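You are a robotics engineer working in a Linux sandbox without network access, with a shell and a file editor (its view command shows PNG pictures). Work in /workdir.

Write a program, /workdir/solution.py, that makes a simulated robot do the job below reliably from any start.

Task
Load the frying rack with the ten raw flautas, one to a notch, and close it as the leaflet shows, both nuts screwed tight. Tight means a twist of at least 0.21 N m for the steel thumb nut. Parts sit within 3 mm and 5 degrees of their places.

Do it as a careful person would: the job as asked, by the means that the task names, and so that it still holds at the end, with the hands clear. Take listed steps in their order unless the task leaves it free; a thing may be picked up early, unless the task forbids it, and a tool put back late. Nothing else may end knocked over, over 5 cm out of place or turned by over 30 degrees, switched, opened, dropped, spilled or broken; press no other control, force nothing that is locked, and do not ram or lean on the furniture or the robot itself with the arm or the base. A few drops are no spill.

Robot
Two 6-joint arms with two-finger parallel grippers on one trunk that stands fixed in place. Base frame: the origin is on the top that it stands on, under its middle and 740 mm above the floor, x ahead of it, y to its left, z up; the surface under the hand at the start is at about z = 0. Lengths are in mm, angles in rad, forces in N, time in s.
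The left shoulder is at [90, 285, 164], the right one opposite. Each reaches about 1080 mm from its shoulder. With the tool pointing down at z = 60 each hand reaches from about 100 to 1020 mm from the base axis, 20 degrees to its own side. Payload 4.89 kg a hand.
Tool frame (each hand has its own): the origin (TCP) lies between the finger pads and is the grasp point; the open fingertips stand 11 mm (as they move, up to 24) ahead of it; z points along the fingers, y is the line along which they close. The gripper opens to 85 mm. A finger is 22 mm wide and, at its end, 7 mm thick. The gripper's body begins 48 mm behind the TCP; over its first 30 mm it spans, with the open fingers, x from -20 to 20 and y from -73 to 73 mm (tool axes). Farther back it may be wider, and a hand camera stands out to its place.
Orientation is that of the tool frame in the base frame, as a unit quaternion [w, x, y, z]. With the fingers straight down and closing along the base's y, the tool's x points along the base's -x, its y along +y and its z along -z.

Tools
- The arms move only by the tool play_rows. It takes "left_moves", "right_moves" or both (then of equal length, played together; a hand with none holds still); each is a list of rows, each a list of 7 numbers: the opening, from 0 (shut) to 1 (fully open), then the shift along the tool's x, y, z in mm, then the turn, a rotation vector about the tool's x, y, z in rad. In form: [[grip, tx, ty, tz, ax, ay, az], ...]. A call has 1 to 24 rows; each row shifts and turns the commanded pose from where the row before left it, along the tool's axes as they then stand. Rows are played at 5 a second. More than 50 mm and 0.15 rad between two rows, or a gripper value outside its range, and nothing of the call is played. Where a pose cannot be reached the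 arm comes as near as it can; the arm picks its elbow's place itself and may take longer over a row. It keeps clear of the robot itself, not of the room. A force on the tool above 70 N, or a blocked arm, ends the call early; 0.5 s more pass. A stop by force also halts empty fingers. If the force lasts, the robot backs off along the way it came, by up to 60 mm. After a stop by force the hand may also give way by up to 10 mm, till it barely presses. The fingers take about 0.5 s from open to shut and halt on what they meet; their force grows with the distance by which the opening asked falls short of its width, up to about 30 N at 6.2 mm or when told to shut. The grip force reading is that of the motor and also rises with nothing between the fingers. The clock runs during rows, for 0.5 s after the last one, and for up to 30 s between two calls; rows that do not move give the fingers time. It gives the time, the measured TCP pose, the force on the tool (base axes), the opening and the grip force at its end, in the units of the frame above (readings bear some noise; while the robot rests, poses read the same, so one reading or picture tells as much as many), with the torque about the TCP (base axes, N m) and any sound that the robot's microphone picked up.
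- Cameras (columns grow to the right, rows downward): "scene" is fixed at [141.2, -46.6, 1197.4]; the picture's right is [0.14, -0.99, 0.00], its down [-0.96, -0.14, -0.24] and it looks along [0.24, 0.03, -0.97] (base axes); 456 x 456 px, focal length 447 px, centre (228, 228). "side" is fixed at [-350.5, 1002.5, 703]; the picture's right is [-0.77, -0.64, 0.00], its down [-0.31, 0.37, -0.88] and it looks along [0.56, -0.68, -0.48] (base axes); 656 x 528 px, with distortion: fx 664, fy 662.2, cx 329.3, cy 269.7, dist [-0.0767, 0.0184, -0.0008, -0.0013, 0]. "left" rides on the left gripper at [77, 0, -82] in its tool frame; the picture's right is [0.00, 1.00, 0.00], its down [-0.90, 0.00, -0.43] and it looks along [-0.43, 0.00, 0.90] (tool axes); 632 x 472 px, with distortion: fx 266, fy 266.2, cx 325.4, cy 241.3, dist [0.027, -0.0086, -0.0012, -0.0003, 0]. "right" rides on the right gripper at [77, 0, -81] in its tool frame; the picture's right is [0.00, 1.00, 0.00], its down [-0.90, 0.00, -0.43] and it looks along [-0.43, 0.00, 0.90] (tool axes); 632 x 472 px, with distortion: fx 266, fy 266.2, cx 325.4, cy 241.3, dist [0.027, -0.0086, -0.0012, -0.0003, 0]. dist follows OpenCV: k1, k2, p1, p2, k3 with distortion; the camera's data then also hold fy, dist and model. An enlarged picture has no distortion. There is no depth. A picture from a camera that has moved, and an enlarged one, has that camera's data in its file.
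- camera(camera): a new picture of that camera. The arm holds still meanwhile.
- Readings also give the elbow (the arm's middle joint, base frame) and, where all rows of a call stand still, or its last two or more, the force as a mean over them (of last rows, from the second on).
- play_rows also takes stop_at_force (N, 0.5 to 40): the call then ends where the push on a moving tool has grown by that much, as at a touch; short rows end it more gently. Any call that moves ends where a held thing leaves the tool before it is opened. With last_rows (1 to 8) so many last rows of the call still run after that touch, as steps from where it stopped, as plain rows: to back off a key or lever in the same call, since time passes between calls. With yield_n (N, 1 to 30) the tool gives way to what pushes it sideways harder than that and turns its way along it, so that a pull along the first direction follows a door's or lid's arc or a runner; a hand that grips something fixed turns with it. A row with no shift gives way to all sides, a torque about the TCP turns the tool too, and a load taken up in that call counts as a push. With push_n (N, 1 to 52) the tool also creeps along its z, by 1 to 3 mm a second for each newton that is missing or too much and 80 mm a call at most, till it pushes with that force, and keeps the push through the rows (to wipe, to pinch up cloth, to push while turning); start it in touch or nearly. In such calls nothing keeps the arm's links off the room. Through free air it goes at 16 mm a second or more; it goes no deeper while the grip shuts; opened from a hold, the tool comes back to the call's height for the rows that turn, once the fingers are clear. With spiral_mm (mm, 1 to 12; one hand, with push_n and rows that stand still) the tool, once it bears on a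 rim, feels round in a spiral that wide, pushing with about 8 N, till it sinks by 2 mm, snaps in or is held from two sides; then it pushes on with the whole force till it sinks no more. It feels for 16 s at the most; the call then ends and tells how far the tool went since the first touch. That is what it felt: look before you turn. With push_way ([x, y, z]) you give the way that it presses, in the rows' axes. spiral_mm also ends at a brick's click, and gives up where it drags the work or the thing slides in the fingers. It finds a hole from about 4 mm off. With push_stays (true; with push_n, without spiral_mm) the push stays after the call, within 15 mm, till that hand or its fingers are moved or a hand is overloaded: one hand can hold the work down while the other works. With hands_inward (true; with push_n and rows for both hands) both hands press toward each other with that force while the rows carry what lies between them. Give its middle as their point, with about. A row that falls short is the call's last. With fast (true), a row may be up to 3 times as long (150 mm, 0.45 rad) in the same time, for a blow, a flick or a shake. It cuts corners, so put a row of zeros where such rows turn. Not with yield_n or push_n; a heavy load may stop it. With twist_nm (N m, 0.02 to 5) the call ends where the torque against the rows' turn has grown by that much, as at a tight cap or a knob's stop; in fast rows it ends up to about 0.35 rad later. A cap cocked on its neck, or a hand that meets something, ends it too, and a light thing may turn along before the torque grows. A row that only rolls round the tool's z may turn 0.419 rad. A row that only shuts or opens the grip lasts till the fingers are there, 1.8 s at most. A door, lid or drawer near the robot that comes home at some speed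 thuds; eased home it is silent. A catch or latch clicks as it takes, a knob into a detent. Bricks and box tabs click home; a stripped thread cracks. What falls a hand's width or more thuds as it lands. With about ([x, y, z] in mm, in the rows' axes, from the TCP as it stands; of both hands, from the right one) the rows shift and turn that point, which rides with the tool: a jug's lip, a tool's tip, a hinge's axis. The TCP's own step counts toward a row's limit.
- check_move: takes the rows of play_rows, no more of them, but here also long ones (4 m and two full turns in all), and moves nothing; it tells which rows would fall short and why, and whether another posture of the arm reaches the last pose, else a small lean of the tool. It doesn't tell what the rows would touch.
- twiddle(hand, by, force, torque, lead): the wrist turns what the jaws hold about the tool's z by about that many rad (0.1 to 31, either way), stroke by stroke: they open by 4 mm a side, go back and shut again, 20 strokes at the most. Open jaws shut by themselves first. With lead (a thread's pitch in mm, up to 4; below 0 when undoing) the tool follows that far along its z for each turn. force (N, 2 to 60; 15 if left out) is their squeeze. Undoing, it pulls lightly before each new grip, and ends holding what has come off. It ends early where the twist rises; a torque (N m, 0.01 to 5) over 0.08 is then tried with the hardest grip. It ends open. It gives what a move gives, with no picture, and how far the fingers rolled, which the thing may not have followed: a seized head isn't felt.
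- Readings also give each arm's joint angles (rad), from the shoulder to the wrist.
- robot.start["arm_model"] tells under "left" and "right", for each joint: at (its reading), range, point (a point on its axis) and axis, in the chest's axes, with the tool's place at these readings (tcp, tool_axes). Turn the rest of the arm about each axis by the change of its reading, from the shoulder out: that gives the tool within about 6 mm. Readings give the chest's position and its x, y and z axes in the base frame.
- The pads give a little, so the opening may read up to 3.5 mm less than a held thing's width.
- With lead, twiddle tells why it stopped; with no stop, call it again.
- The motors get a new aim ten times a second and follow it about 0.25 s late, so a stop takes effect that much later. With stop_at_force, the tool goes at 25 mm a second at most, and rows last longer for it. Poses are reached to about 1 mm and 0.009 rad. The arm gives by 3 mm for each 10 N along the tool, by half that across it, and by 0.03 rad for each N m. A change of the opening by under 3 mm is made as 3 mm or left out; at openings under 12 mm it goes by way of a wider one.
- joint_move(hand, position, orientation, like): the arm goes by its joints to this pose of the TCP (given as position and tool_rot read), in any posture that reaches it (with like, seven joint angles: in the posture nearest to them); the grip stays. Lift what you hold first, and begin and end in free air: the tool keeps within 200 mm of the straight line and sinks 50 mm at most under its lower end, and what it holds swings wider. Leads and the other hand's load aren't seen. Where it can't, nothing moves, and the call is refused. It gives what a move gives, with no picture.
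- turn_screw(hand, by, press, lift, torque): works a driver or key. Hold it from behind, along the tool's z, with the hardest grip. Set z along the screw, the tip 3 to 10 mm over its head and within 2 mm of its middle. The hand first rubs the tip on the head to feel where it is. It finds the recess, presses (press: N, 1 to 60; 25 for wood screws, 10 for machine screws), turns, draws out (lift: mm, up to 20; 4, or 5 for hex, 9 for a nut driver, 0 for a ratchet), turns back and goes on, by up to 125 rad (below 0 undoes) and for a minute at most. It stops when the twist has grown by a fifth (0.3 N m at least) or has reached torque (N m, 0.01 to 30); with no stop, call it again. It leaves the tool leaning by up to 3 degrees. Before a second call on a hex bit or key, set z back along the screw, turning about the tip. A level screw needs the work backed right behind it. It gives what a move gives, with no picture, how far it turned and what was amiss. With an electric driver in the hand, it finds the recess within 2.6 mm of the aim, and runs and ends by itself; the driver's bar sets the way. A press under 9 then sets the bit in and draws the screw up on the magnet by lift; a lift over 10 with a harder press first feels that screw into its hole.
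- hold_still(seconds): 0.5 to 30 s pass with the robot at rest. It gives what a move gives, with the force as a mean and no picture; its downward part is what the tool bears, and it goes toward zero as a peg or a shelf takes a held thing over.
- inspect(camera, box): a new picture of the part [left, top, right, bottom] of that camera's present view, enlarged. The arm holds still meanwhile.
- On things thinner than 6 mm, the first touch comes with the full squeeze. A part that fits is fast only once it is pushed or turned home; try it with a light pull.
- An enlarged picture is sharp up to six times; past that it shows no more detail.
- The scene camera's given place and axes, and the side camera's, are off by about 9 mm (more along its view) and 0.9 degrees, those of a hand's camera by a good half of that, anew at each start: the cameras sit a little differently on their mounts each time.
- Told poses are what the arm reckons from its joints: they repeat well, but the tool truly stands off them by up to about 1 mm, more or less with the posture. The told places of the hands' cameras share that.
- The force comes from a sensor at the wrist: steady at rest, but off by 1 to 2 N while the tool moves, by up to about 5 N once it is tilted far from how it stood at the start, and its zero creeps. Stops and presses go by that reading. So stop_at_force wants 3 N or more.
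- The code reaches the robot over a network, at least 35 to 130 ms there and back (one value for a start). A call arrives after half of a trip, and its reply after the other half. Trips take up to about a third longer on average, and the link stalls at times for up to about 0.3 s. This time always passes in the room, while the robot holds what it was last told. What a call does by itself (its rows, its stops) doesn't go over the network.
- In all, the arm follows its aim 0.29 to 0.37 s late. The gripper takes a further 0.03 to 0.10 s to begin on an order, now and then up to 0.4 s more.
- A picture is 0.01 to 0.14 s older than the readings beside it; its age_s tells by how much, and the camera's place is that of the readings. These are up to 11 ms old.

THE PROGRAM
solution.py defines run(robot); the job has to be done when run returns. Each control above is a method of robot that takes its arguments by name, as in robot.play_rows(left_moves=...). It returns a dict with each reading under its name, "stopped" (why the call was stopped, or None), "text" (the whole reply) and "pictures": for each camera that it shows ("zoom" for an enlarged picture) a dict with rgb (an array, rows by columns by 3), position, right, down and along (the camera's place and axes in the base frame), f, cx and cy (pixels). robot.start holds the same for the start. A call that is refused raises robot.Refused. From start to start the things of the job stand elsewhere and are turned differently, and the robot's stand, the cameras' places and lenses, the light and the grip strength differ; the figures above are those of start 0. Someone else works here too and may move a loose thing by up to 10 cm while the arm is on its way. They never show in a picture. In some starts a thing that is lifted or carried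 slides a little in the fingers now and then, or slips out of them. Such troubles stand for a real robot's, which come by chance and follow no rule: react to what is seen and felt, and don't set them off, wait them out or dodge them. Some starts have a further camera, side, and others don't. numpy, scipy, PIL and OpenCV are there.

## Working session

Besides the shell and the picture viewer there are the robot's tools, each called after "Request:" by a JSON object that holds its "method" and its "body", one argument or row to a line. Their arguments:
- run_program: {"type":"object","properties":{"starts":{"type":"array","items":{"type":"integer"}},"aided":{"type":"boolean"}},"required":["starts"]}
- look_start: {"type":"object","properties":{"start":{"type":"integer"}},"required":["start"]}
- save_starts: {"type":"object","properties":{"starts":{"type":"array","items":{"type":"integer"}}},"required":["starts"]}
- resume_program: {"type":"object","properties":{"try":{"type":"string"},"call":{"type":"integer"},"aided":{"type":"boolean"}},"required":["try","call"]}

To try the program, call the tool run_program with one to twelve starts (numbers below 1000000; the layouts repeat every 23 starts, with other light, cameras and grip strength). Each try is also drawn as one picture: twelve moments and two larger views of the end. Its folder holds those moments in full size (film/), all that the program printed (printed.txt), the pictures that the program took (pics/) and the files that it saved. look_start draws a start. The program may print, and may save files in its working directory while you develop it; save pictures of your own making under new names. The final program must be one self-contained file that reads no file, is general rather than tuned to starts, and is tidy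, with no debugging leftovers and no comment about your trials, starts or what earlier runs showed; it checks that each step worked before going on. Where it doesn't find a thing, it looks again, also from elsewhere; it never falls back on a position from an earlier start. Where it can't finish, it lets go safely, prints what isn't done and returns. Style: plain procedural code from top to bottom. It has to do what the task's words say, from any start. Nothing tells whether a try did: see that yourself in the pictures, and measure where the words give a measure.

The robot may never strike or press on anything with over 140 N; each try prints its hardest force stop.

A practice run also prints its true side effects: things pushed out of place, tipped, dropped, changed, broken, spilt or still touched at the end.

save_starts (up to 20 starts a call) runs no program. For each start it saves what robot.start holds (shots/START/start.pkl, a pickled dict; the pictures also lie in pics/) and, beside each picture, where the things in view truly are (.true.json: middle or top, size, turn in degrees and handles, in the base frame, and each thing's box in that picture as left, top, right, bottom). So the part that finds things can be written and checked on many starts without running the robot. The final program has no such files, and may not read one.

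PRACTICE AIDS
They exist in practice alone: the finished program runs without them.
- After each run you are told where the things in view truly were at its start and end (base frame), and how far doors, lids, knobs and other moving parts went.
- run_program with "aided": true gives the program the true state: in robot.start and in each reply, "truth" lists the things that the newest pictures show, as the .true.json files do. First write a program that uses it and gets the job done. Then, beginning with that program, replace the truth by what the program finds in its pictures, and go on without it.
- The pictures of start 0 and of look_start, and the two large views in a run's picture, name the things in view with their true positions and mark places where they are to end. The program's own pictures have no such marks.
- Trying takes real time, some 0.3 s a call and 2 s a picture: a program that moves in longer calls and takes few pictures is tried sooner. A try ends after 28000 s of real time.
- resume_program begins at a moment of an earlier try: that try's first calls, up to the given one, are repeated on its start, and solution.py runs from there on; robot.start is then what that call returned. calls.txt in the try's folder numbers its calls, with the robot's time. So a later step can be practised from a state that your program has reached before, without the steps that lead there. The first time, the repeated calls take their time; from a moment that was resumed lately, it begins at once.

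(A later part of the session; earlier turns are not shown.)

```bash
cd /workdir; cat src/e_*.py
```

```text
# ---------------------------------------------------------------- finding things
COUNT = {"base": 1, "tray": 1, "board": 1, "grid": 1, "tier": 1, "handle": 1, "spacer": 4, "nut": 2, "flauta": 10}
LEAST_LIKENESS = {"base": 0.5, "tray": 0.5, "board": 0.5, "grid": 0.55, "tier": 0.55, "handle": 0.5, "spacer": 0.6,
                  "nut": 0.55, "flauta": 0.58}
LEVELS = {"grid": (20, 0, 45), "tier": (20, 0, 45), "handle": (8, 0, 30), "spacer": (0, 55),
          "nut": (0, 70), "flauta": (8, 45)}  # on which parts are looked for; after the first, those of fallen ones
TILT = {"grid": 0.1, "tier": 0.1, "handle": 0.12, "spacer": 0.45, "nut": 0.45, "flauta": 0.25}  # usual in a fallen part
SMALL, PLATES = ("spacer", "nut"), ("grid", "tier", "handle")
DRILL = [(340, 0, 0.25, 0), (270, 1.4, 0.25, 0.35), (330, 1.4, 0.55, -0.3), (270, 0, -0.1, 0), (330, -1.4, 0.55, 0.3),
         (270, -1.4, 0.1, -0.35), (260, 0, 0.5, 0), (300, 0.7, 0.3, 0), (300, -0.7, 0.3, 0)]


def parts_of(*kinds):
    return [part for part in S["parts"] if part["kind"] in kinds]


def loose(*kinds):
    return [part for part in parts_of(*kinds) if "seat" not in part and part is not S["held"]]


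def missing(kind):
    return COUNT[kind] - len(parts_of(kind))


def forget(part):
    S["parts"] = [other for other in S["parts"] if other is not part]
    S["last seen"][part["kind"]] = place_of(part)[:2]
    S["to seek"].add(part["kind"])


def move_rack(frame):
    S["rack"]["frame"] = flat(*frame[:3, 3], heading(frame))
    for part in S["parts"]:
        if "seat" in part:
            part["frame"] = S["rack"]["frame"] @ part["seat"]


def viewing(target, away, yaw, pitch, aside=0.0):
    """The tool frame at which the camera has a point so far away, above the fingers in its picture."""
    T = pointing([0, 0, 0], yaw, pitch)
    camera = camera_frame(T)
    return shift(*target - away * camera[:3, :3] @ unit(np.array([aside, -0.2, 1.0])) - camera[:3, 3]) @ T


def go_if_clear(goal):
    if clearance(goal, S["opening"][S["hand"]], obstacles(), loaded=True) > 25 and reachable(goal):
        travel(goal)
        return True
    return False


def look_at(target, away, margin, twist=0.0):
    """A picture of a point, from above or as nearly so as the arm allows; None if it allows none."""
    if not S["held"] and target[1] * SIDE[S["hand"]] > 170:
        use("left" if target[1] > 0 else "right")
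    outward = np.arctan2(*(target - shoulder())[1::-1])
    for yaw, pitch in itertools.product((0, 0.7, -0.7), (0.25, 0.45, 0.65, 0.05)):
        if go_if_clear(viewing(target, away, outward + twist + yaw, pitch + 0.3 * abs(twist))):
            return shoot(target, margin)
    return None


def look_for(kind, target, away, margin, twist):
    """A picture of a point in which a new part may be; small ones are easily mistaken for bits of the big ones."""
    picture = look_at(target, away, margin, twist)
    if picture and kind in SMALL:
        picture["known"] = [part for part in parts_of("base", "flauta", *PLATES)
                            if in_view(picture, project(picture, part_skin(part))).any()]
    return picture


def rests(kind):
    """The ways in which a part may rest on the level z = 0, as groups of frames."""
    def turned(frame, n, span=np.pi):
        return [turn(z=angle) @ frame for angle in np.arange(n) * span / n]

    if kind == "spacer":
        return [[shift(z=15)], turned(shift(z=10.5) @ ALONG_X, 15)]
    if kind == "nut":
        return [[shift(z=14)], [shift(z=6) @ turn(x=np.pi)], turned(shift(z=13.5) @ ALONG_X, 24, 2 * np.pi),
                turned(shift(z=14.7) @ turn(y=1.035), 24, 2 * np.pi)]
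    return [turned(shift(z=11.5), 60)] if kind == "flauta" else [turned(np.eye(4), 90)]


def fitted(part, pictures, slack, others):
    """A part fitted to pictures, at about the tilt that it has."""
    kind = part["kind"]
    tilt = 0.1 * TILT[kind] if part.get("askew") else 0.02 if kind == "flauta" else 0
    yaw = 0.1 if kind in SMALL else 0.05 if kind == "flauta" else 0.02
    return fit(part, pictures, [slack, slack, slack, tilt, tilt, yaw], others=others)


def fitted_askew(part, pictures, slack):
    """A part that may have fallen, fitted to pictures from many tilts. It counts as level unless a tilt suits them
    clearly better. The grid's rods look alike, so it is also tried a rod further each way."""
    def tilted(start, angle):
        frame = nudged(start, shift(*start[:3, 3]), [0, 0, 0, tilt * np.cos(angle), tilt * np.sin(angle), 0])
        return fit(dict(part, frame=frame, askew=True), pictures, [slack] * 3 + [tilt / 2, tilt / 2, tilt / 3], others=others)

    tilt, others = TILT[part["kind"]], covers(part["kind"])
    level = shift(*place_of(part)) @ part["rest"]
    starts = [level @ shift(x) for x in ((0, -ROD_PITCH, ROD_PITCH) if part["kind"] == "grid" else (0,))]
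    found = [fitted(dict(part, frame=start, askew=False), pictures, slack, others) for start in starts]
    found += [tilted(start, angle) for start in starts for angle in np.arange(6) * np.pi / 3]
    return max(found, key=lambda part: part["likeness"] - 0.07 * part["askew"])


def covers(kind):
    """The solids that may hide a new part of a kind."""
    kinds = ("base", "handle") if kind in PLATES else ("base", "flauta") + PLATES if kind == "board" else ("base",) + PLATES
    return solids_of(part for part in S["parts"] if "seat" in part or part["kind"] in kinds and part["kind"] != kind)


def refit(part, pictures, slack):
    """Corrects the place of a part by new pictures. Gives whether they show it."""
    found = fitted(part, pictures, slack, solids_but(part))
    if found["likeness"] < LEAST_LIKENESS[part["kind"]] - 0.08:
        return False
    part.update(found)
    return True


def propped(part, eye):
    """The part slid along its line of sight to the lowest place where it shows and is clear of all known things;
    None if it is one of those."""
    def near(solids):
        return [solid for solid in solids if distance(solid, frames[:, :3, 3]).min() < norm(points).max()]

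    kind, ray, points = part["kind"], eye - place_of(part), kind_skin(part["kind"])
    levels = np.arange(8 if kind == "flauta" and missing("board") else 0, 101, 2) - part_skin(part)[:, 2].min()
    frames = np.array([shift(*ray * level / ray[2]) @ part["frame"] for level in levels])
    solids, cores = solids_but(), np.array([apply(frame, points[::4] / 2) for frame in frames])
    for peer in near(solids_of(parts_of(*SMALL) if kind in SMALL else parts_of(kind))):
        if np.mean(distance(peer, cores) < 0, 1).max() > 0.5:
            return None
    frames = frames[~hidden(frames[:, :3, 3] + 11 * unit(ray), eye, solids)]
    solids = near(solids) if len(frames) else []
    return next((dict(part, frame=frame) for frame in frames if gap(apply(frame, points), solids, 0.0) > -1.9), None)


def candidates(picture, kind, spot, level):
    """The parts of a kind that a picture may show on about a level, the likeliest first."""
    reach, count, keep = (62, 3, 16) if kind in SMALL else (72, 10, 40) if kind == "flauta" else (200, 6, 6)
    tiles = [spot + [x, y, level] for x, y in itertools.product(2 * reach * np.arange(-2, 3), repeat=2)]
    tiles = [tile for tile in tiles if in_view(picture, project(picture, tile), -40)] if reach < 100 else [tiles[12]]
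    sought = dict(kind=kind, shape=rack_shape(False, True)) if kind == "base" else dict(kind=kind)
    rough = [part for tile in tiles for group in rests(kind)
             for part in sweep(picture, [dict(sought, frame=shift(*tile) @ T) for T in group], reach, count)]
    rough = (part for part in likeliest_first(rough) if in_view(picture, project(picture, place_of(part)), 20)
             and distance(BACK_WALL, place_of(part)) > -10)
    if reach < 100:
        rough = filter(None, (propped(part, picture["frame"][:3, 3]) for part in rough if coloured(picture, part, []) > 0.1))
    found = [fitted(part, [picture], 1.5 if kind in SMALL else 4, [] if kind == "base" else covers(kind))
             for part in itertools.islice(rough, keep)]
    return likeliest_first(dict(part, rest=shift(*-place_of(part)) @ part["frame"]) for part in found
                           if part["likeness"] > LEAST_LIKENESS[kind] - 0.3)


def likeliest_first(parts):
    return sorted(parts, key=lambda part: -part["likeness"])


def among(part, others):
    """Whether one of the others is of a part's kind and in its place."""
    return any(other["kind"] == part["kind"] and norm(place_of(other) - place_of(part)) < 12 for other in others)


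def is_sure(part):
    return part["likeness"] > LEAST_LIKENESS[part["kind"]]


def has_room(part, overlap):
    """Whether no known thing stands where this part would, but for an overlap."""
    if part["kind"] in PLATES:
        return all(norm(place_of(part) - place_of(other)) > 40 for other in parts_of(*PLATES))
    return gap(part_skin(part), solids_but() + [TABLE]) > -overlap and all(
        norm(place_of(part) - place_of(other)) > 12 for other in S["parts"])


def shows_whole(picture, part):
    points = part_skin(part)
    return in_view(picture, project(picture, points)).all() and not hidden(points, picture["frame"][:3, 3], picture["hands"]).any()


def examined(part, picture):
    """A part that a picture may show, as two views agree on it once it has been seen from near; None if no two do."""
    kind, size, views = part["kind"], norm(kind_skin(part["kind"])).max(), [picture]
    for twist in (-0.9, 0.9, 0.0):
        view = look_for(kind, place_of(part), 200 + size, 45 + size, twist)
        if view:
            found = [(fitted_askew(part, [other, view], 6), other) for other in views]
            best = likeliest_first(dict(seen, likeness=min(likeness(p, seen, covers(kind)) for p in (other, view)))
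                                   for seen, other in found)[0]
            if best["likeness"] > LEAST_LIKENESS[kind] - 0.05:
                return best
            if max(best["likeness"], part["likeness"] - 0.4) < 0.3:
                return None
            views.append(view)
    return None


def note(part, picture, fallen):
    """Adds a part that a picture may show to the known ones, after a closer look if there is any doubt. Gives whether
    it is there."""
    if fallen or part["likeness"] < LEAST_LIKENESS[part["kind"]] + 0.15 or not shows_whole(picture, part):
        part = examined(part, picture)
    if part is None or not has_room(part, 4.5):
        return False
    S["parts"].append(part)
    return True


def note_all(picture, kinds, spot, n, fallen, mistakes):
    """Notes the missing parts that a picture shows on their n-th level. Of doubtful ones only the likeliest are
    examined, and none that has turned out a mistake before."""
    def is_new(part):
        return missing(part["kind"]) and has_room(part, 8) and not among(part, mistakes)

    found, doubtful = [], []
    for kind in kinds:
        found += [part for level in LEVELS[kind][n:n + 1] if missing(kind) for part in candidates(picture, kind, spot, level)]
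    for part in likeliest_first(found):
        if is_new(part) and is_sure(part) and not note(part, picture, fallen):
            mistakes.append(part)
        elif is_new(part) and not among(part, doubtful):
            doubtful.append(part)
    doubtful = [fitted_askew(part, [picture], 3) for part in list(filter(is_new, doubtful))[:5]]
    for part in likeliest_first(doubtful)[:2]:
        if is_new(part) and part["likeness"] > LEAST_LIKENESS[part["kind"]] - 0.12 and not note(part, picture, True):
            mistakes.append(part)


def spots(hint, spacing):
    """Points all over the table, the nearest to a hint first."""
    grid = [hint + spacing * np.array([0.87 * i, j + i % 2 / 2]) for i in range(-4, 5) for j in range(-7, 8)]
    grid = np.unique(np.clip([p for p in grid if 0 < p[0] < 600 and abs(p[1]) < 680], [90, -580], [480, 580]), axis=0)
    return [np.append(p, 0) for p in sorted(grid, key=lambda p: norm(p - hint))]


def search(kinds, wanted, fallen):
    """Looks over the table for parts of these kinds, first where they were last seen, till none of the wanted kinds
    is missing. With fallen, they may also lie askew and on top of other things."""
    away, margin, spacing = (400, 150, 230) if kinds[0] in SMALL else (450, 230, 260)
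    hint, mistakes = S["last seen"][max(wanted, key=missing)], {0.0: [], 0.8: []}
    for spot, twist in sorted(itertools.product(spots(hint, spacing), mistakes),
                              key=lambda view: norm(view[0][:2] - hint) + (250 if fallen else 500) * view[1]):
        picture = any(map(missing, wanted)) and look_for(kinds[0], spot, away, margin, twist)
        if picture:
            for part in loose(*kinds):
                if shows_whole(picture, part) and fitted(part, [picture], 3, solids_but(part))["likeness"] < 0.35:
                    forget(part)
            for n in range(3 if fallen or twist else 1):
                note_all(picture, kinds, spot, n, fallen, mistakes[twist])
    S["to seek"] -= set(wanted)


def find_under(parts, kind):
    """Looks for the tray or board on which these parts lie; the job can be done without it."""
    if parts and missing(kind):
        spot = np.mean([place_of(part) for part in parts], 0) * [1, 1, 0]
        picture = look_at(spot, 450, 230)
        S["parts"] += filter(is_sure, candidates(picture, kind, spot, 0)[:1] if picture else [])


def find_rack():
    """Looks for the rack, first where it was last seen."""
    known = S["rack"]["frame"]
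    for twist in (0.0, 0.8):
        for spot in spots(known[:2, 3], 260)[:7]:
            picture = look_at(spot, 460, 245, twist)
            found = picture and candidates(picture, "base", spot, 0)
            if found and is_sure(found[0]):
                yaw = heading(known) + wrap(heading(found[0]["frame"]) - heading(known), np.pi)
                move_rack(flat(*place_of(found[0])[:2], 0, yaw))
                S["rack is"] = "just found"
                return
    raise GiveUp("the rack isn't to be found")


def rack_shape(dots, plates):
    """The rack with all that is in it. Its dots, which a load shades, and the plates' edges are looked for as told."""
    load = [dict(solid, seen=solid["seen"] and plates and part["kind"] != "flauta") for part in S["parts"]
            if "seat" in part for solid in solids_of([dict(part, frame=part["seat"])])]
    return [solid if dots or not load else dict(solid, holes=[]) for solid in SHAPES["base"]] + load


def follow_rack(picture, slack, by_posts):
    """Corrects the place of the rack by a picture; by_posts leaves out the plates, which have play on them. A slack
    under 1 mm means that the rack was seen there a moment ago."""
    def fit_rack(rack, slack, plates):
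        rack = dict(rack, shape=rack_shape(True, plates))
        return fit(rack, [picture], [slack, slack, 0.25, 0, 0, slack / 150], others=others)

    others = solids_of(part for part in S["parts"] if "seat" not in part and part is not S["rack"])
    known = flat(*place_of(S["rack"])[:2], S["floor"][S["hand"]], heading(S["rack"]["frame"]))
    found = fit_rack(dict(S["rack"], frame=known), slack, True)
    least = 0.35 if S["rack is"] == "just found" or slack < 1 else 0.5
    if likeness(picture, dict(found, shape=rack_shape(False, True), play=1.0), others) < least:
        S["rack is"] = "lost"
        raise Setback("the rack isn't where it was")
    move_rack((fit_rack(found, 0.5, False) if by_posts else found)["frame"])


def calibrate():
    """Finds how the working hand's camera truly sits, from pictures of the rack from many sides."""
    anchors, sightings = DOTS[[0, 4, 40, 44, 80, 84]], []
    scale = np.array([8, 8, 8, 0.012, 0.012, 0.012])

    def misses(x):
        mount, points = shift(*x[:3]) @ turn(*x[3:6]), apply(flat(*x[6:]), anchors)
        return np.concatenate([0.3 * x[:6] / scale] + [
            (project(dict(picture, frame=picture["tool"] @ CAMERA @ mount), points) - pixels).ravel()
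            * pixel_size(picture, points[0]) for picture, pixels in sightings])

    for away, yaw, pitch, aside in DRILL * 3:
        middle = place_of(S["rack"]) + [0, 0, 8]
        outward = np.arctan2(*(middle - shoulder())[1::-1])
        if not go_if_clear(viewing(middle, away, outward / 2 + yaw * SIDE[S["hand"]], pitch, aside * SIDE[S["hand"]])):
            continue
        picture = shoot(middle, 150)
        guesses = [dict(S["rack"], frame=S["rack"]["frame"] @ turn(z=angle)) for angle in (-0.025, 0, 0.025)]
        slack = [3, 3, 5, 0.015, 0.015, 0.02]
        found = max((fit(part, [picture], slack) for part in sweep(picture, guesses, 35, 6)), key=lambda part: part["likeness"])
        found = fit(found, [picture], slack)
        if found["likeness"] < 0.6:
            find_rack()
            continue
        sightings.append((picture, project(picture, apply(found["frame"], anchors))))
        while True:
            best = least_squares(misses, [0] * 6 + [*place_of(found), heading(found["frame"])],
                                 x_scale=[*scale, 8, 8, 8, 0.012])
            if best.fun.std() < 0.45 or len(sightings) == 1:
                break
            sightings.pop(0)
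        S["mount"][S["hand"]] = shift(*best.x[:3]) @ turn(*best.x[3:6])
        move_rack(flat(*best.x[6:]))
        S["floor"][S["hand"]] = best.x[8]
        if len(sightings) >= 6:
            return
    raise GiveUp("the %s camera couldn't be calibrated" % S["hand"])
```

```bash
cd /workdir; cat src/f_*.py
```

```text
# ---------------------------------------------------------------- taking things
WIDTH = {"flauta": 23.2, "spacer": 22, "nut": 27, "tier": 14, "grid": 44.4, "handle": 18}  # between the pads
SPARE = {"flauta": 14, "spacer": 16, "nut": 15, "tier": 16, "grid": 10, "handle": 22}  # more opening to come near it
RELEASE = {"flauta": 5, "spacer": 8, "nut": 9, "tier": 10, "grid": 8, "handle": 16}  # more opening to let it go
GIVE = {"flauta": (6, 0, 0.8, 0, 0.012, 0), "spacer": (4, 0, 3.5, 0, 0.1, 0), "nut": (4, 0, 3.5, 0, 0.1, 0),
        "tier": (4, 0, 3.5, 0, 0.1, 0), "grid": (4, 0, 3.5, 0.03, 0.1, 0), "handle": (0.7, 0, 3.5, 0.08, 0.004, 0)}  # in a grip
GRIPS = {  # cost, where the fingertips are along the part and up it, and the hand's pitch
    "flauta": [(0, 20, -4, 0.26), (1, 20, -3, 0.5), (2, 0, -5, 0), (7, 0, -2.5, 0), (8, 34, -4, 0.26), (8, -30, -5, 0),
               (11, 30, -2.5, 0), (12, 52, -3, 0), (13, 52, -3, -0.4)],
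    "tier": [(0, 0, -3, 0), (3, 0, 1.5, 0), (7, 30, 1.5, 0)],
    "grid": [(cost, x, z, 0) for cost, z in ((0, -3), (3, 1.2)) for x in (-22.5, 22.5)],
    "handle": [(0, 0, 62, 0)]}
SOFT_GRIP = 21.7  # the opening that holds a flauta without denting it
PITCHES = (-0.73, 1.02)  # between which the hand keeps off the table


def holds(part):
    if part["kind"] == "flauta":
        return reading("grip_force") > 1.5 or reading("width") > S["opening"][S["hand"]] + 1
    return abs(reading("width") - part["width"]) < 4.5


def shut_on(part):
    """Shuts the fingers on a part. A flauta is thinner from some sides; the opening is made to suit it."""
    set_opening(SOFT_GRIP if part["kind"] == "flauta" else 0)
    while part["kind"] == "flauta" and reading("grip_force") < 3 and S["opening"][S["hand"]] > SOFT_GRIP - 2:
        opening = S["opening"][S["hand"]] - (5 - reading("grip_force")) / 4.5
        set_opening(opening + 6)
        set_opening(opening)


def upright_pitch(axis):
    """The hand's pitch at which a spacer or nut stands upright, by its axis in the tool's frame."""
    return np.arctan2(axis[0], -axis[2])


def detour(kind, axis):
    """The cost of the leaning and the new grips that follow once a spacer or nut is held with this axis."""
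    pitch = wrap(upright_pitch(axis), np.pi if kind == "spacer" else 2 * np.pi)
    if PITCHES[0] < pitch < PITCHES[1]:
        return 0 if abs(pitch) < 0.03 else 1 + abs(pitch) + (kind == "nut")
    return 5 if PITCHES[0] - np.pi / 2 < pitch < PITCHES[1] + np.pi / 2 else 12


def small_grips(part):
    """Ways to take a spacer or nut: from any side if it stands; if it lies, across its axis or else by its ends."""
    def fingertips(tip, yaw):
        return raised(pointing(tip, yaw, pitch), floor + 2.5 + 11 * abs(np.sin(pitch)))

    kind, middle, axis = part["kind"], place_of(part), part["frame"][:3, 2]
    width, floor, stands = WIDTH[kind], part_skin(part)[:, 2].min(), abs(axis[2]) > 0.98
    yaws = np.arange(24) * np.pi / 12 if stands else np.arctan2(axis[1], axis[0]) + np.array([0, np.pi])
    for yaw, pitch in itertools.product(yaws, (0, 0.3, 0.5, 0.7, 0.9, 1, -0.3, -0.5, -0.66)):
        hand = pointing(middle, yaw, pitch)[:3, :3]
        cost = abs(pitch) + detour(kind, axis @ hand)
        if stands:
            yield cost, fingertips(middle + [0, 0, 3 if kind == "spacer" else -3], yaw), width
            continue
        yield cost, fingertips(middle + 5 * hand[:, 2], yaw), width
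        for aside, roll in itertools.product((-11, 0, 11) if kind == "spacer" else (0,), (-0.45, 0, 0.45)):
            tips = fingertips(middle + aside * axis + 4 * hand[:, 2], yaw)
            yield abs(pitch) + abs(roll) + 9, nudged(tips, part["frame"], [0, 0, 0, 0, 0, roll]), width
        if abs(axis[2]) < 0.2:
            centre, length = (middle, 30) if kind == "spacer" else (middle - 4 * axis, 20)
            yield abs(pitch) + 8, fingertips(centre, yaw + np.pi / 2), length


def grips(part):
    """Ways to take a part: their cost, the tool frame as shifted to the fingertips, and the width between the pads."""
    kind, frame, rolls = part["kind"], part["frame"], [0]
    if kind in SMALL:
        return list(small_grips(part))
    if kind == "flauta":
        frame, rolls = frame @ turn(x=-np.arctan(frame[2, 1] / frame[2, 2])), [0, -0.4, 0.4]
    ends = [frame @ turn(z=angle + np.pi / 2 * (kind == "grid")) for angle in (0, np.pi)]
    return [(cost + 12 * abs(roll), end @ turn(x=roll) @ pointing([x, 0, z], 0, pitch), WIDTH[kind])
            for cost, x, z, pitch in GRIPS[kind] for end in ends for roll in rolls]


def effort(T):
    """How awkward a tool frame is for the working arm."""
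    arm = posture(T)
    return 99.0 if arm is None else 0.12 * arm[1] ** 2 + norm(T[:2, 3] - shoulder()[:2]) / 700


def best_first(options, room):
    """Goes through options that begin with their cost, the cheapest first. The function room gives an option's
    clearance; a small one adds to its cost, and none rules it out."""
    waiting, options = [], sorted((option for option in options if option[0] < 50), key=lambda option: option[0])
    for option in options + [(np.inf,)]:
        waiting.sort(key=lambda entry: entry[0])
        while waiting and waiting[0][0] <= option[0]:
            yield waiting.pop(0)[1]
        free = room(option) if option[0] < np.inf else 0
        if free > 1:
            waiting.append((option[0] + 4 / min(free, 10) - 0.4, option))


def hands_for(parts):
    """Puts the hands to work in turn, first the one that suits these parts."""
    sides = np.array([place_of(part)[1] for part in parts])
    left_first = sides.max() > -100 if parts[0]["kind"] == "flauta" else sides.mean() > 150
    for hand in ("left", "right") if left_first else ("right", "left"):
        use(hand, wide=max(sides * SIDE[hand]) > 200)
        yield hand


def way_in(frames, opening, solids):
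    """The least clearance of the empty hand at these tool frames and on its way to the first of them."""
    free = np.inf
    for T in frames + [frames[0] @ shift(z=-back) for back in (25, 60, 130)]:
        free = min(free, clearance(T, opening, solids)) if free > 1 else free
    return free


def choose_grip(parts):
    """The part to take, the tool frame to take it with and its width there, with a hand opened for it; or None."""
    for hand in hands_for(parts):
        options = []
        for part in parts:
            for (cost, tips, width), tight in itertools.product(grips(part), (False, True)):
                grip = raised(tips, 2.2 + 11 * abs(tips[2, 0])) @ shift(z=-fingertip(width))
                cost += effort(grip) + 2 * part.get("failures", 0) + 5 * tight
                options.append((cost, part, grip, width, width + (5.5 if tight else SPARE[part["kind"]])))
        for _, part, grip, width, opening in itertools.islice(
                best_first(options, lambda option: way_in([option[2]], option[4], obstacles(option[1]))), 150):
            if abs(opening - S["opening"][hand]) > 0.1:
                set_opening(opening)
            if reachable(*(grip @ shift(z=z) for z in (-130, -60, 6))):
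                return part, grip, width
    return None


def drag(part):
    """Draws a part out of a spot that is too tight for the fingers, with their shut tips pressed lightly on its top."""
    points = part_skin(part)
    top, things = np.append(place_of(part)[:2], points[:, 2].max()), obstacles(part)[1:]
    ways = [30 * np.array([np.cos(angle), np.sin(angle), 0]) for angle in np.arange(12) * np.pi / 6]
    ways = [way for way in ways if min(gap(points + share * way + [0, 0, 3], things) for share in (0.3, 0.6, 1)) > -1]
    forget(part)
    for _ in hands_for([part]):
        options, solids = [], obstacles()
        for way, yaw, pitch in itertools.product(ways, np.arange(8) * np.pi / 4, (0, 0.4, 0.8)):
            T = pointing(top + [0, 0, 11 * np.sin(pitch)], yaw, pitch) @ shift(x=-11 * bool(pitch), z=-fingertip(0))
            room = gap((top + 2 * way)[None], things, 60)
            options.append((effort(T) + 2 * pitch - room / 8, T, way))
        set_opening(0)
        for _, T, way in itertools.islice(
                best_first(options, lambda option: way_in([option[1], shift(*option[2]) @ option[1]], 0, solids)), 60):
            if reachable(T @ shift(z=-130), T, shift(*way) @ T):
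                travel(T @ shift(z=-60))
                if not feel(shift(z=5) @ T, 4) and feel(shift(z=-4) @ T, 3, step=0.6):
                    feel(shift(*way) @ aim(), 10, step=2.5)
                return


def take(parts):
    """Takes the handiest of these parts."""
    choice, kind = choose_grip(parts), parts[0]["kind"]
    if not choice or choice[0].get("failures", 0) > 2:
        drag(choice[0] if choice else parts[0])
        raise Setback("the fingers had no room round a " + kind)
    part, grip, width = choice
    on_part, pictures = inverse(part["frame"]) @ grip, []
    part.update(failures=part.get("failures", 0) + 1, width=width, tries=0)
    part.pop("bound for", None)
    travel(grip @ shift(z=-130))
    for back, slack in ((130, 4.0), (45, 1.5)):
        if pictures and feel(grip @ shift(z=-back), 5):
            raise Setback("the hand met something above the " + kind)
        pictures.append(shoot(part_skin(part), 35 if kind in SMALL else 18))
        if not refit(part, pictures, slack):
            forget(part)
            raise Setback("the %s isn't where it was" % kind)
        grip = part["frame"] @ on_part
    move(grip @ shift(z=-40))
    if feel(grip, 4, step=3.5) and norm(tool()[:3, 3] - grip[:3, 3]) > 2.5:
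        raise Setback("the fingers met something beside the " + kind)
    opening = S["opening"][S["hand"]]
    shut_on(part)
    if not holds(part):
        set_opening(opening)
        raise Setback("the fingers missed the " + kind)
    in_hand = inverse(on_part)
    in_hand[[0, 2], 3] = apply(inverse(tool()), place_of(part))[[0, 2]]
    if kind in SMALL and width == WIDTH[kind]:
        axis = in_hand[:3, 2] * (-1 if kind == "spacer" and in_hand[2, 2] > 0 else 1)
        in_hand = shift(in_hand[0, 3], 0, in_hand[2, 3]) @ turn(y=np.arctan2(axis[0], axis[2]))
    if kind == "flauta":
        in_hand = in_hand @ turn(x=np.arctan(in_hand[1, 2] / in_hand[1, 1]))
    part["taken from"] = part["frame"]
    part["in hand"], S["held"] = in_hand, part
    move(shift(z=12) @ aim(), shift(z=12) @ aim() @ shift(z=-100 if kind in SMALL else -40))


def look_in_hand(picture):
    """Sees whether the held part has slid between the fingers, and where to. Of a flauta only the half before the
    fingers shows well, and only its slide along itself matters."""
    part = S["held"]
    kind, about, covers = part["kind"], tool() @ shift(z=fingertip(part["width"]) - 6), []
    if kind == "flauta":
        about, covers = part["frame"], [dict(box(-50, 50, -30, 30, -60, 60), frame=about @ shift(x=-55))]
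    give, play_in_grip = np.array(GIVE[kind]), np.array([0, 0.15, 0, 0.002, 0, 0.002])
    kept = fit(part, [picture], 0.1 * give + play_in_grip, about, covers)
    slid = fit(dict(part, frame=shift(z=-give[2]) @ part["frame"]), [picture], give + play_in_grip, about, covers)
    found = slid if slid["likeness"] > kept["likeness"] + 0.1 else kept
    if found["likeness"] > 0.25:
        part.update({"frame": found["frame"], "in hand": inverse(tool()) @ found["frame"]})
    return found["likeness"] > 0.25


def let_go():
    set_opening(S["held"]["width"] + RELEASE[S["held"]["kind"]])
    S["held"] = None


# ---------------------------------------------------------------- putting things down
THREAD_START = 8.0  # how far above its seat a nut begins to bite
SEAM = 89.5  # the height on the posts at which the thread ends and parts may catch
PITCH_OF_THREAD, TWIST = 1.25, 0.32  # mm a turn, and N m: half as much again as counts as tight


def free_spots(part):
    """Tool frames, with their costs, that put the held spacer or nut on the table as nearly upright as can be."""
    in_hand, things = part["in hand"], obstacles()[1:]
    upright = upright_pitch(in_hand[:3, 2])
    pitch = next(p for p in upright + np.array([0, 1, -1, 2, -2]) * np.pi / 2 if PITCHES[0] < p < PITCHES[1])
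    for x, y in itertools.product(range(200, 480, 25), range(-510, 60, 25)):
        spot = np.array([x, y, 10.0])
        free = gap(spot[None], things, 110)
        for yaw in np.arange(8) * np.pi / 4 if free > 30 else ():
            T = pointing([0, 0, 0], yaw, pitch)
            lowest = apply(T @ in_hand, kind_skin(part["kind"]))[:, 2].min()
            T = shift(*np.array([x, y, -lowest]) - apply(T, in_hand[:3, 3]) * [1, 1, 0]) @ T
            yield effort(T) + norm(spot - [330, -200, 10]) / 250 + 120 / free, T


def handy(part, solids):
    """Whether a spacer or nut is so placed that the hand has ample room for one of the best grips on it."""
    ways = grips(part)
    least = min(cost for cost, _, _ in ways)
    frames = (tips @ shift(z=-fingertip(width)) for cost, tips, width in ways if cost < least + 0.2)
    return any(way_in([T], WIDTH[part["kind"]] + SPARE[part["kind"]], solids) > 8 and effort(T) < 1.2 for T in frames)


def set_down():
    """Puts the held part down for a new grip: a small one on a free spot, any other where it came from."""
    def room(option):
        T, width = option[1], part["width"] + RELEASE[kind]
        free = min(5 * clearance(T, width, [TABLE]), clearance(T, width, things, True) - 12)
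        return free if free > 1 and handy(dict(part, frame=T @ part["in hand"]), things) else 0

    part, things = S["held"], obstacles()[1:]
    kind = part["kind"]
    look_in_hand(shoot(part_skin(part), 35))
    goals = [part["home"] @ inverse(part["in hand"])]
    if kind in SMALL:
        goals = (T for _, T in itertools.islice(best_first(free_spots(part), room), 60))
    for goal in goals:
        if reachable(shift(z=60) @ goal, goal, goal @ shift(z=-60)):
            travel(shift(z=60) @ goal)
            if not feel(shift(z=6) @ goal, 4):
                feel(shift(z=-4) @ goal, 3, step=1.0)
            let_go()
            T = part["frame"]
            if kind in SMALL:
                axis = T[:3, 2] * ([0, 0, 1] if abs(T[2, 2]) > 0.7 else [1, 1, 0])
                T[:3, :3] = Rotation.align_vectors([axis], [T[:3, 2]])[0].as_matrix() @ T[:3, :3]
            part.update(failures=-2, askew=False)
            move(aim() @ shift(z=-60))
            return
    raise GiveUp("there is no free spot for the " + kind)


def choose_seat(seat):
    """The turn of the held part on its seat that suits the arm best, and how far above the seat it is let go."""
    def room(option):
        width, strokes = WIDTH[kind] + RELEASE[kind], (0.8, -0.8) if kind == "nut" else ()
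        free = clearance(option[1], width, solids) + (1 if kind == "flauta" else 0)
        way = [shift(z=z) @ option[1] for z in (15, 40, 80)] + [option[1] @ turn(z=angle) for angle in strokes]
        return min([free] + [clearance(T, width, solids) + 2 for T in way if free > 1])

    part = S["held"]
    kind, solids, options = part["kind"], obstacles(), []
    angles = np.arange(0, 6.28, np.pi / 12 if kind in SMALL else np.pi)
    for angle, drop in itertools.product(angles, range(0, 24, 2) if kind == "spacer" else [0]):
        goal = shift(z=drop) @ S["rack"]["frame"] @ seat @ turn(z=angle) @ inverse(part["in hand"])
        if norm(lean_and_yaw(goal)[0]) < (0.05 if kind == "nut" else 1.1):
            options.append((effort(goal) + drop / 10, goal, seat @ turn(z=angle), drop))
    for _, goal, turned, drop in itertools.islice(best_first(options, room), 30):
        if reachable(shift(z=120) @ goal, goal):
            return turned, drop
    return None


def over_seat(part, seat, rise, aside=(0.0, 0.0)):
    """The tool frame that has the part so far above its seat, and aside along x and y."""
    return shift(*aside, rise) @ S["rack"]["frame"] @ seat @ inverse(part["in hand"])


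def height_over(seat):
    return place_of(S["held"])[2] - apply(S["rack"]["frame"], seat[:3, 3])[2]


def slide_down(seat, rises, rest):
    """Lowers the held part along the posts, through these rises, till it bears at about the rise rest. Where it
    catches, it is rubbed to and fro under a light push, each time along another line."""
    def bears():
        return reading("force")[2] - hanging[2] > 2

    part, hanging, aside, strokes = S["held"], reading("force"), np.zeros(2), 0
    for rise in rises:
        while feel(over_seat(part, seat, rise, aside), 3, step=2.0) or bears():
            caught, first = height_over(seat), strokes
            while strokes == first or bears():
                strokes += 1
                if caught < rest + (12 if strokes > 16 else 6 if strokes > 4 else 0):
                    return
                if strokes > 16:
                    raise Setback("the %s catches on a post" % part["kind"])
                way = (1.7 + 0.1 * strokes) * np.array([np.cos(2.4 * strokes), np.sin(2.4 * strokes)])
                play([over_seat(part, seat, caught - 1.5, aside + np.sin(phase) * way)
                      for phase in np.arange(11) * np.pi / 5])
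            aside += 0.12 * (reading("force") - hanging)[:2]
    if rises[-1] > rest:
        feel(over_seat(part, seat, rest - 3, aside), 3, step=1.0)


def put_in(seat, drop):
    """Lowers the held part onto its seat in the rack, or to drop above it, and lets it go."""
    part = S["held"]
    kind, underside = part["kind"], apply(seat, kind_skin(part["kind"]))[:, 2].min()
    high, low = POST_TOP + 40 - underside, 24 if kind == "flauta" else POST_TOP + 10 - underside
    part["tries"] += 1
    part["bound for"] = seat
    travel(over_seat(part, seat, high))
    for rise, slack, margin in ((high, 2.0, 90), (low, 0.8, 50)):
        if rise == low and feel(over_seat(part, seat, low), 4):
            raise Setback("the %s met something above the rack" % kind)
        picture = shoot(part_skin(part), margin)
        follow_rack(picture, slack, kind != "flauta")
        if not look_in_hand(picture) and rise == low:
            raise Setback("the %s doesn't show between the fingers" % kind)
    S["rack is"] = "known"
    move(over_seat(part, seat, low - 3))
    if kind == "flauta":
        feel(over_seat(part, seat, 0), 3, step=2.0)
        if height_over(seat) > 9:
            raise Setback("the flauta didn't go into its notch")
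    else:
        rest = THREAD_START if kind == "nut" else drop
        last = rest if drop > 3 else rest + 4
        stops = np.array([POST_TOP - 2, POST_TOP - 6, SEAM + 3, SEAM - 1.5, SEAM - 5]) - underside
        slide_down(seat, [*stops[stops > last + 1], last], rest)
    if kind != "nut":
        let_go()
    S["held"] = None
    count_as_seated(part)
    if kind != "nut":
        move(over_seat(part, seat, max(low + 25, 70)))


def count_as_seated(part):
    """Takes a part to be on the seat that it was bound for, till a look tells otherwise."""
    seat = part.pop("bound for")
    part.update(seat=seat, frame=S["rack"]["frame"] @ seat, placings=part.get("placings", 0) + 1, askew=False)
    if part["kind"] != "nut":
        S["to confirm"] = [other for other in parts_of(part["kind"]) if "seat" in other and (
            other is part or part["kind"] == "flauta" and abs(other["seat"][2, 3] - seat[2, 3]) < 1)]


def confirm():
    """Sees that the parts just placed sit on their seats, from up to three sides; one that doesn't is loose again."""
    kind = S["to confirm"][0]["kind"]
    points = np.concatenate([part_skin(part) for part in S["to confirm"]])
    for twist in (None, 0.0, 0.9):
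        picture = shoot(points, 50) if twist is None else look_at(points.mean(0), 280, 130, twist)
        if picture:
            follow_rack(picture, 1.5, False)
            found = [fitted(part, [picture], 1.5 if twist is None else 3.5, solids_but(part)) for part in S["to confirm"]]
            astray = [(part, seen) for part, seen in zip(S["to confirm"], found) if not sits(part, seen)]
            S["to confirm"] = [part for part, _ in astray]
        if not S["to confirm"]:
            return
    S["to confirm"] = []
    for part, seen in astray:
        del part["seat"]
        part.update(frame=seen["frame"], askew=True)
        if seen["likeness"] < LEAST_LIKENESS[kind] - 0.1:
            forget(part)
    raise Setback("a %s isn't on its seat" % kind)


def sits(part, seen):
    """Whether a part is seen where it counts as seated. Notches and posts leave it play in one direction at most."""
    along, across, up = abs((inverse(part["frame"]) @ seen["frame"])[:3, 3])
    return (seen["likeness"] > LEAST_LIKENESS[part["kind"]] - 0.2 and along < 1.8 + 0.6 * part["placings"]
            and across < 5 and up < 3.5)


def twiddle(by):
    """Turns the nut between the fingers by so many rad, or till it is tight. Gives whether the twist got there."""
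    reply = call("twiddle", hand=S["hand"], by=by, force=15, torque=TWIST, lead=np.copysign(PITCH_OF_THREAD, by))
    S["opening"][S["hand"]], S["aim"][S["hand"]] = float(reading("width")), tool()
    return "torque" in (reply["stopped"] or "")


def screw_on(nut):
    """Gives the nut that was last put on a post some turns. It is tight once the twist is reached on its seat."""
    if "rise" in nut:
        over = over_seat(nut, nut["seat"], 70)
        if norm(tool()[:3, 3] - over[:3, 3]) > 15:
            travel(over)
        set_opening(WIDTH["nut"] + SPARE["nut"])
        picture = shoot(part_skin(nut), 60)
        follow_rack(picture, 1.0, True)
        lifted = dict(nut, frame=shift(z=nut["rise"]) @ nut["frame"])
        seen = fit(lifted, [picture], [0.7, 0.7, 2.5, 0, 0, 0], others=solids_but(nut))
        if seen["likeness"] < 0.35:
            forget(nut)
            raise Setback("the nut isn't on its post")
        nut["rise"] = place_of(seen)[2] - place_of(nut)[2]
        if nut["stopped"] and nut["rise"] < 2.5:
            nut["tight"] = True
            return
        grip = seen["frame"] @ inverse(nut["in hand"])
        move(shift(z=25) @ grip)
        if feel(grip, 4, step=3.5):
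            raise Setback("the fingers met something beside the nut")
        if nut["stopped"]:
            twiddle(-6)
    nut.update(rise=nut.get("rise", THREAD_START), stopped=False)
    before = tool()[2, 3]
    nut["stopped"] = twiddle(25)
    nut["rise"] = max(nut["rise"] + tool()[2, 3] - before, 0)
    move(over_seat(nut, nut["seat"], 70))


# ---------------------------------------------------------------- the job

def leaflet():
    """What goes into the rack, in its order: the kind of each part and its seat in the rack's frame."""
    def flautas(z):
        return [("flauta", flat(x, 0, z, np.pi / 2)) for x in NOTCHES]

    def pair(kind, z):
        return [(kind, shift(x, 0, z)) for x in (-POST, POST)]

    return (flautas(25.5) + pair("spacer", 28.5) + [("tier", shift(z=43.5))] + flautas(63.5) + pair("spacer", 66.5)
            + [("grid", shift(z=81.5)), ("handle", shift(z=89.5))] + pair("nut", 108.5))


def steps_left():
    done = [part["seat"][:3, 3] for part in S["parts"] if "seat" in part and part.get("tight", part["kind"] != "nut")]
    return [(kind, seat) for kind, seat in leaflet() if not any(norm(seat[:3, 3] - place) < 1 for place in done)]


def work_on(kind, seat):
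    """Does what comes next on the way to getting a part of this kind onto its seat."""
    if S["rack is"] == "lost":
        if S["held"] and kind in PLATES:
            set_down()
        find_rack()
    if S["to confirm"]:
        return confirm()
    for nut in parts_of("nut"):
        if "seat" in nut and not nut.get("tight"):
            return screw_on(nut)
    if not S["held"]:
        if kind in S["to seek"] or not loose(kind):
            search(SMALL if kind in SMALL else PLATES if kind in PLATES else [kind], [kind], True)
        if not loose(kind):
            raise GiveUp("no %s is to be found" % kind)
        in_the_way = [part for part in loose(kind) if distance(SHAPES["base"][0], apply(
            inverse(S["rack"]["frame"]), part_skin(part) * [1, 1, 0])).min() < 8]
        take(in_the_way or loose(kind))
    choice = S["held"]["tries"] < 3 and choose_seat(seat)
    if choice:
        put_in(*choice)
    else:
        set_down()


def back_off():
    """Takes the hand out of whatever it was doing. A part that was lost right over its seat may well be on it."""
    part = S["held"]
    over_it = part and "bound for" in part and norm((S["rack"]["frame"] @ part["bound for"] - part["frame"])[:2, 3]) < 6
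    if part and not holds(part):
        S["held"] = None
        if over_it:
            part.update(rise=THREAD_START, stopped=False)
            count_as_seated(part)
        else:
            forget(part)
    elif part and part["tries"] == 2:
        S["rack is"] = "lost"
    ways_out = [raised(aim(), 190), aim() @ shift(z=-70)][::1 if over_it else -1] if aim()[2, 3] < 190 else []
    for T in itertools.islice(filter(passes, ways_out), 1):
        play(route([T], 15.0))


def set_up(robot):
    start = robot.start
    rack = dict(kind="base", frame=shift(340, 20))
    S.update(robot=robot, reading=start, hand="right", held=None, parts=[], rack=rack, aim={}, floor={},
             opening={hand: FULL_OPENING for hand in SIDE}, mount={hand: np.eye(4) for hand in SIDE},
             shoulders={hand: np.add(start["arm_model"][hand]["point"][0], start["chest position"]) for hand in SIDE})
    S["to confirm"], S["to seek"], S["rack is"] = [], set(), "lost"
    S["lens"] = {hand: start["pictures"][hand] for hand in SIDE}
    S["last seen"] = {kind: np.array([380.0, -330] if kind not in SMALL else [190.0, -330]) for kind in COUNT}
    S["last seen"]["flauta"] = np.array([360.0, 290])


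def survey():
    """Calibrates both cameras and finds all parts."""
    use("right")
    find_rack()
    if missing("base"):
        S["parts"].append(S["rack"])
    calibrate()
    search(PLATES, PLATES, False)
    find_under(loose(*PLATES), "tray")
    search(SMALL, SMALL, False)
    use("left")
    calibrate()
    search(["flauta"], ["flauta"], False)
    find_under(loose("flauta"), "board")
    S["homes"] = [dict(part) for part in loose("flauta", *PLATES)]
    S["rack is"] = "known"


def load_and_close():
    attempts, troubled, surveyed = [], False, False
    while steps_left():
        attempts.append(len(steps_left()))
        if attempts.count(attempts[-1]) > 20:
            raise GiveUp("a %s wouldn't go into its place" % steps_left()[0][0])
        try:
            if troubled:
                back_off()
            if not surveyed:
                survey()
            surveyed, troubled = True, False
            work_on(*steps_left()[0])
        except Setback as setback:
            print("Trying again:", setback)
            troubled = True


def stand_clear():
    """Puts down what is still held and takes both hands aside."""
    try:
        back_off()
        if S["held"]:
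            set_down()
        use("left")
        use("right")
    except (GiveUp, Setback) as why:
        print("The hands aren't clear:", why)


def run(robot):
    set_up(robot)
    try:
        load_and_close()
        print("The rack is loaded and closed, and both nuts are tight.")
    except GiveUp as why:
        print("Stopped, as %s. Not yet in place: %s." % (why, ", ".join(kind for kind, _ in steps_left())))
    stand_clear()
```

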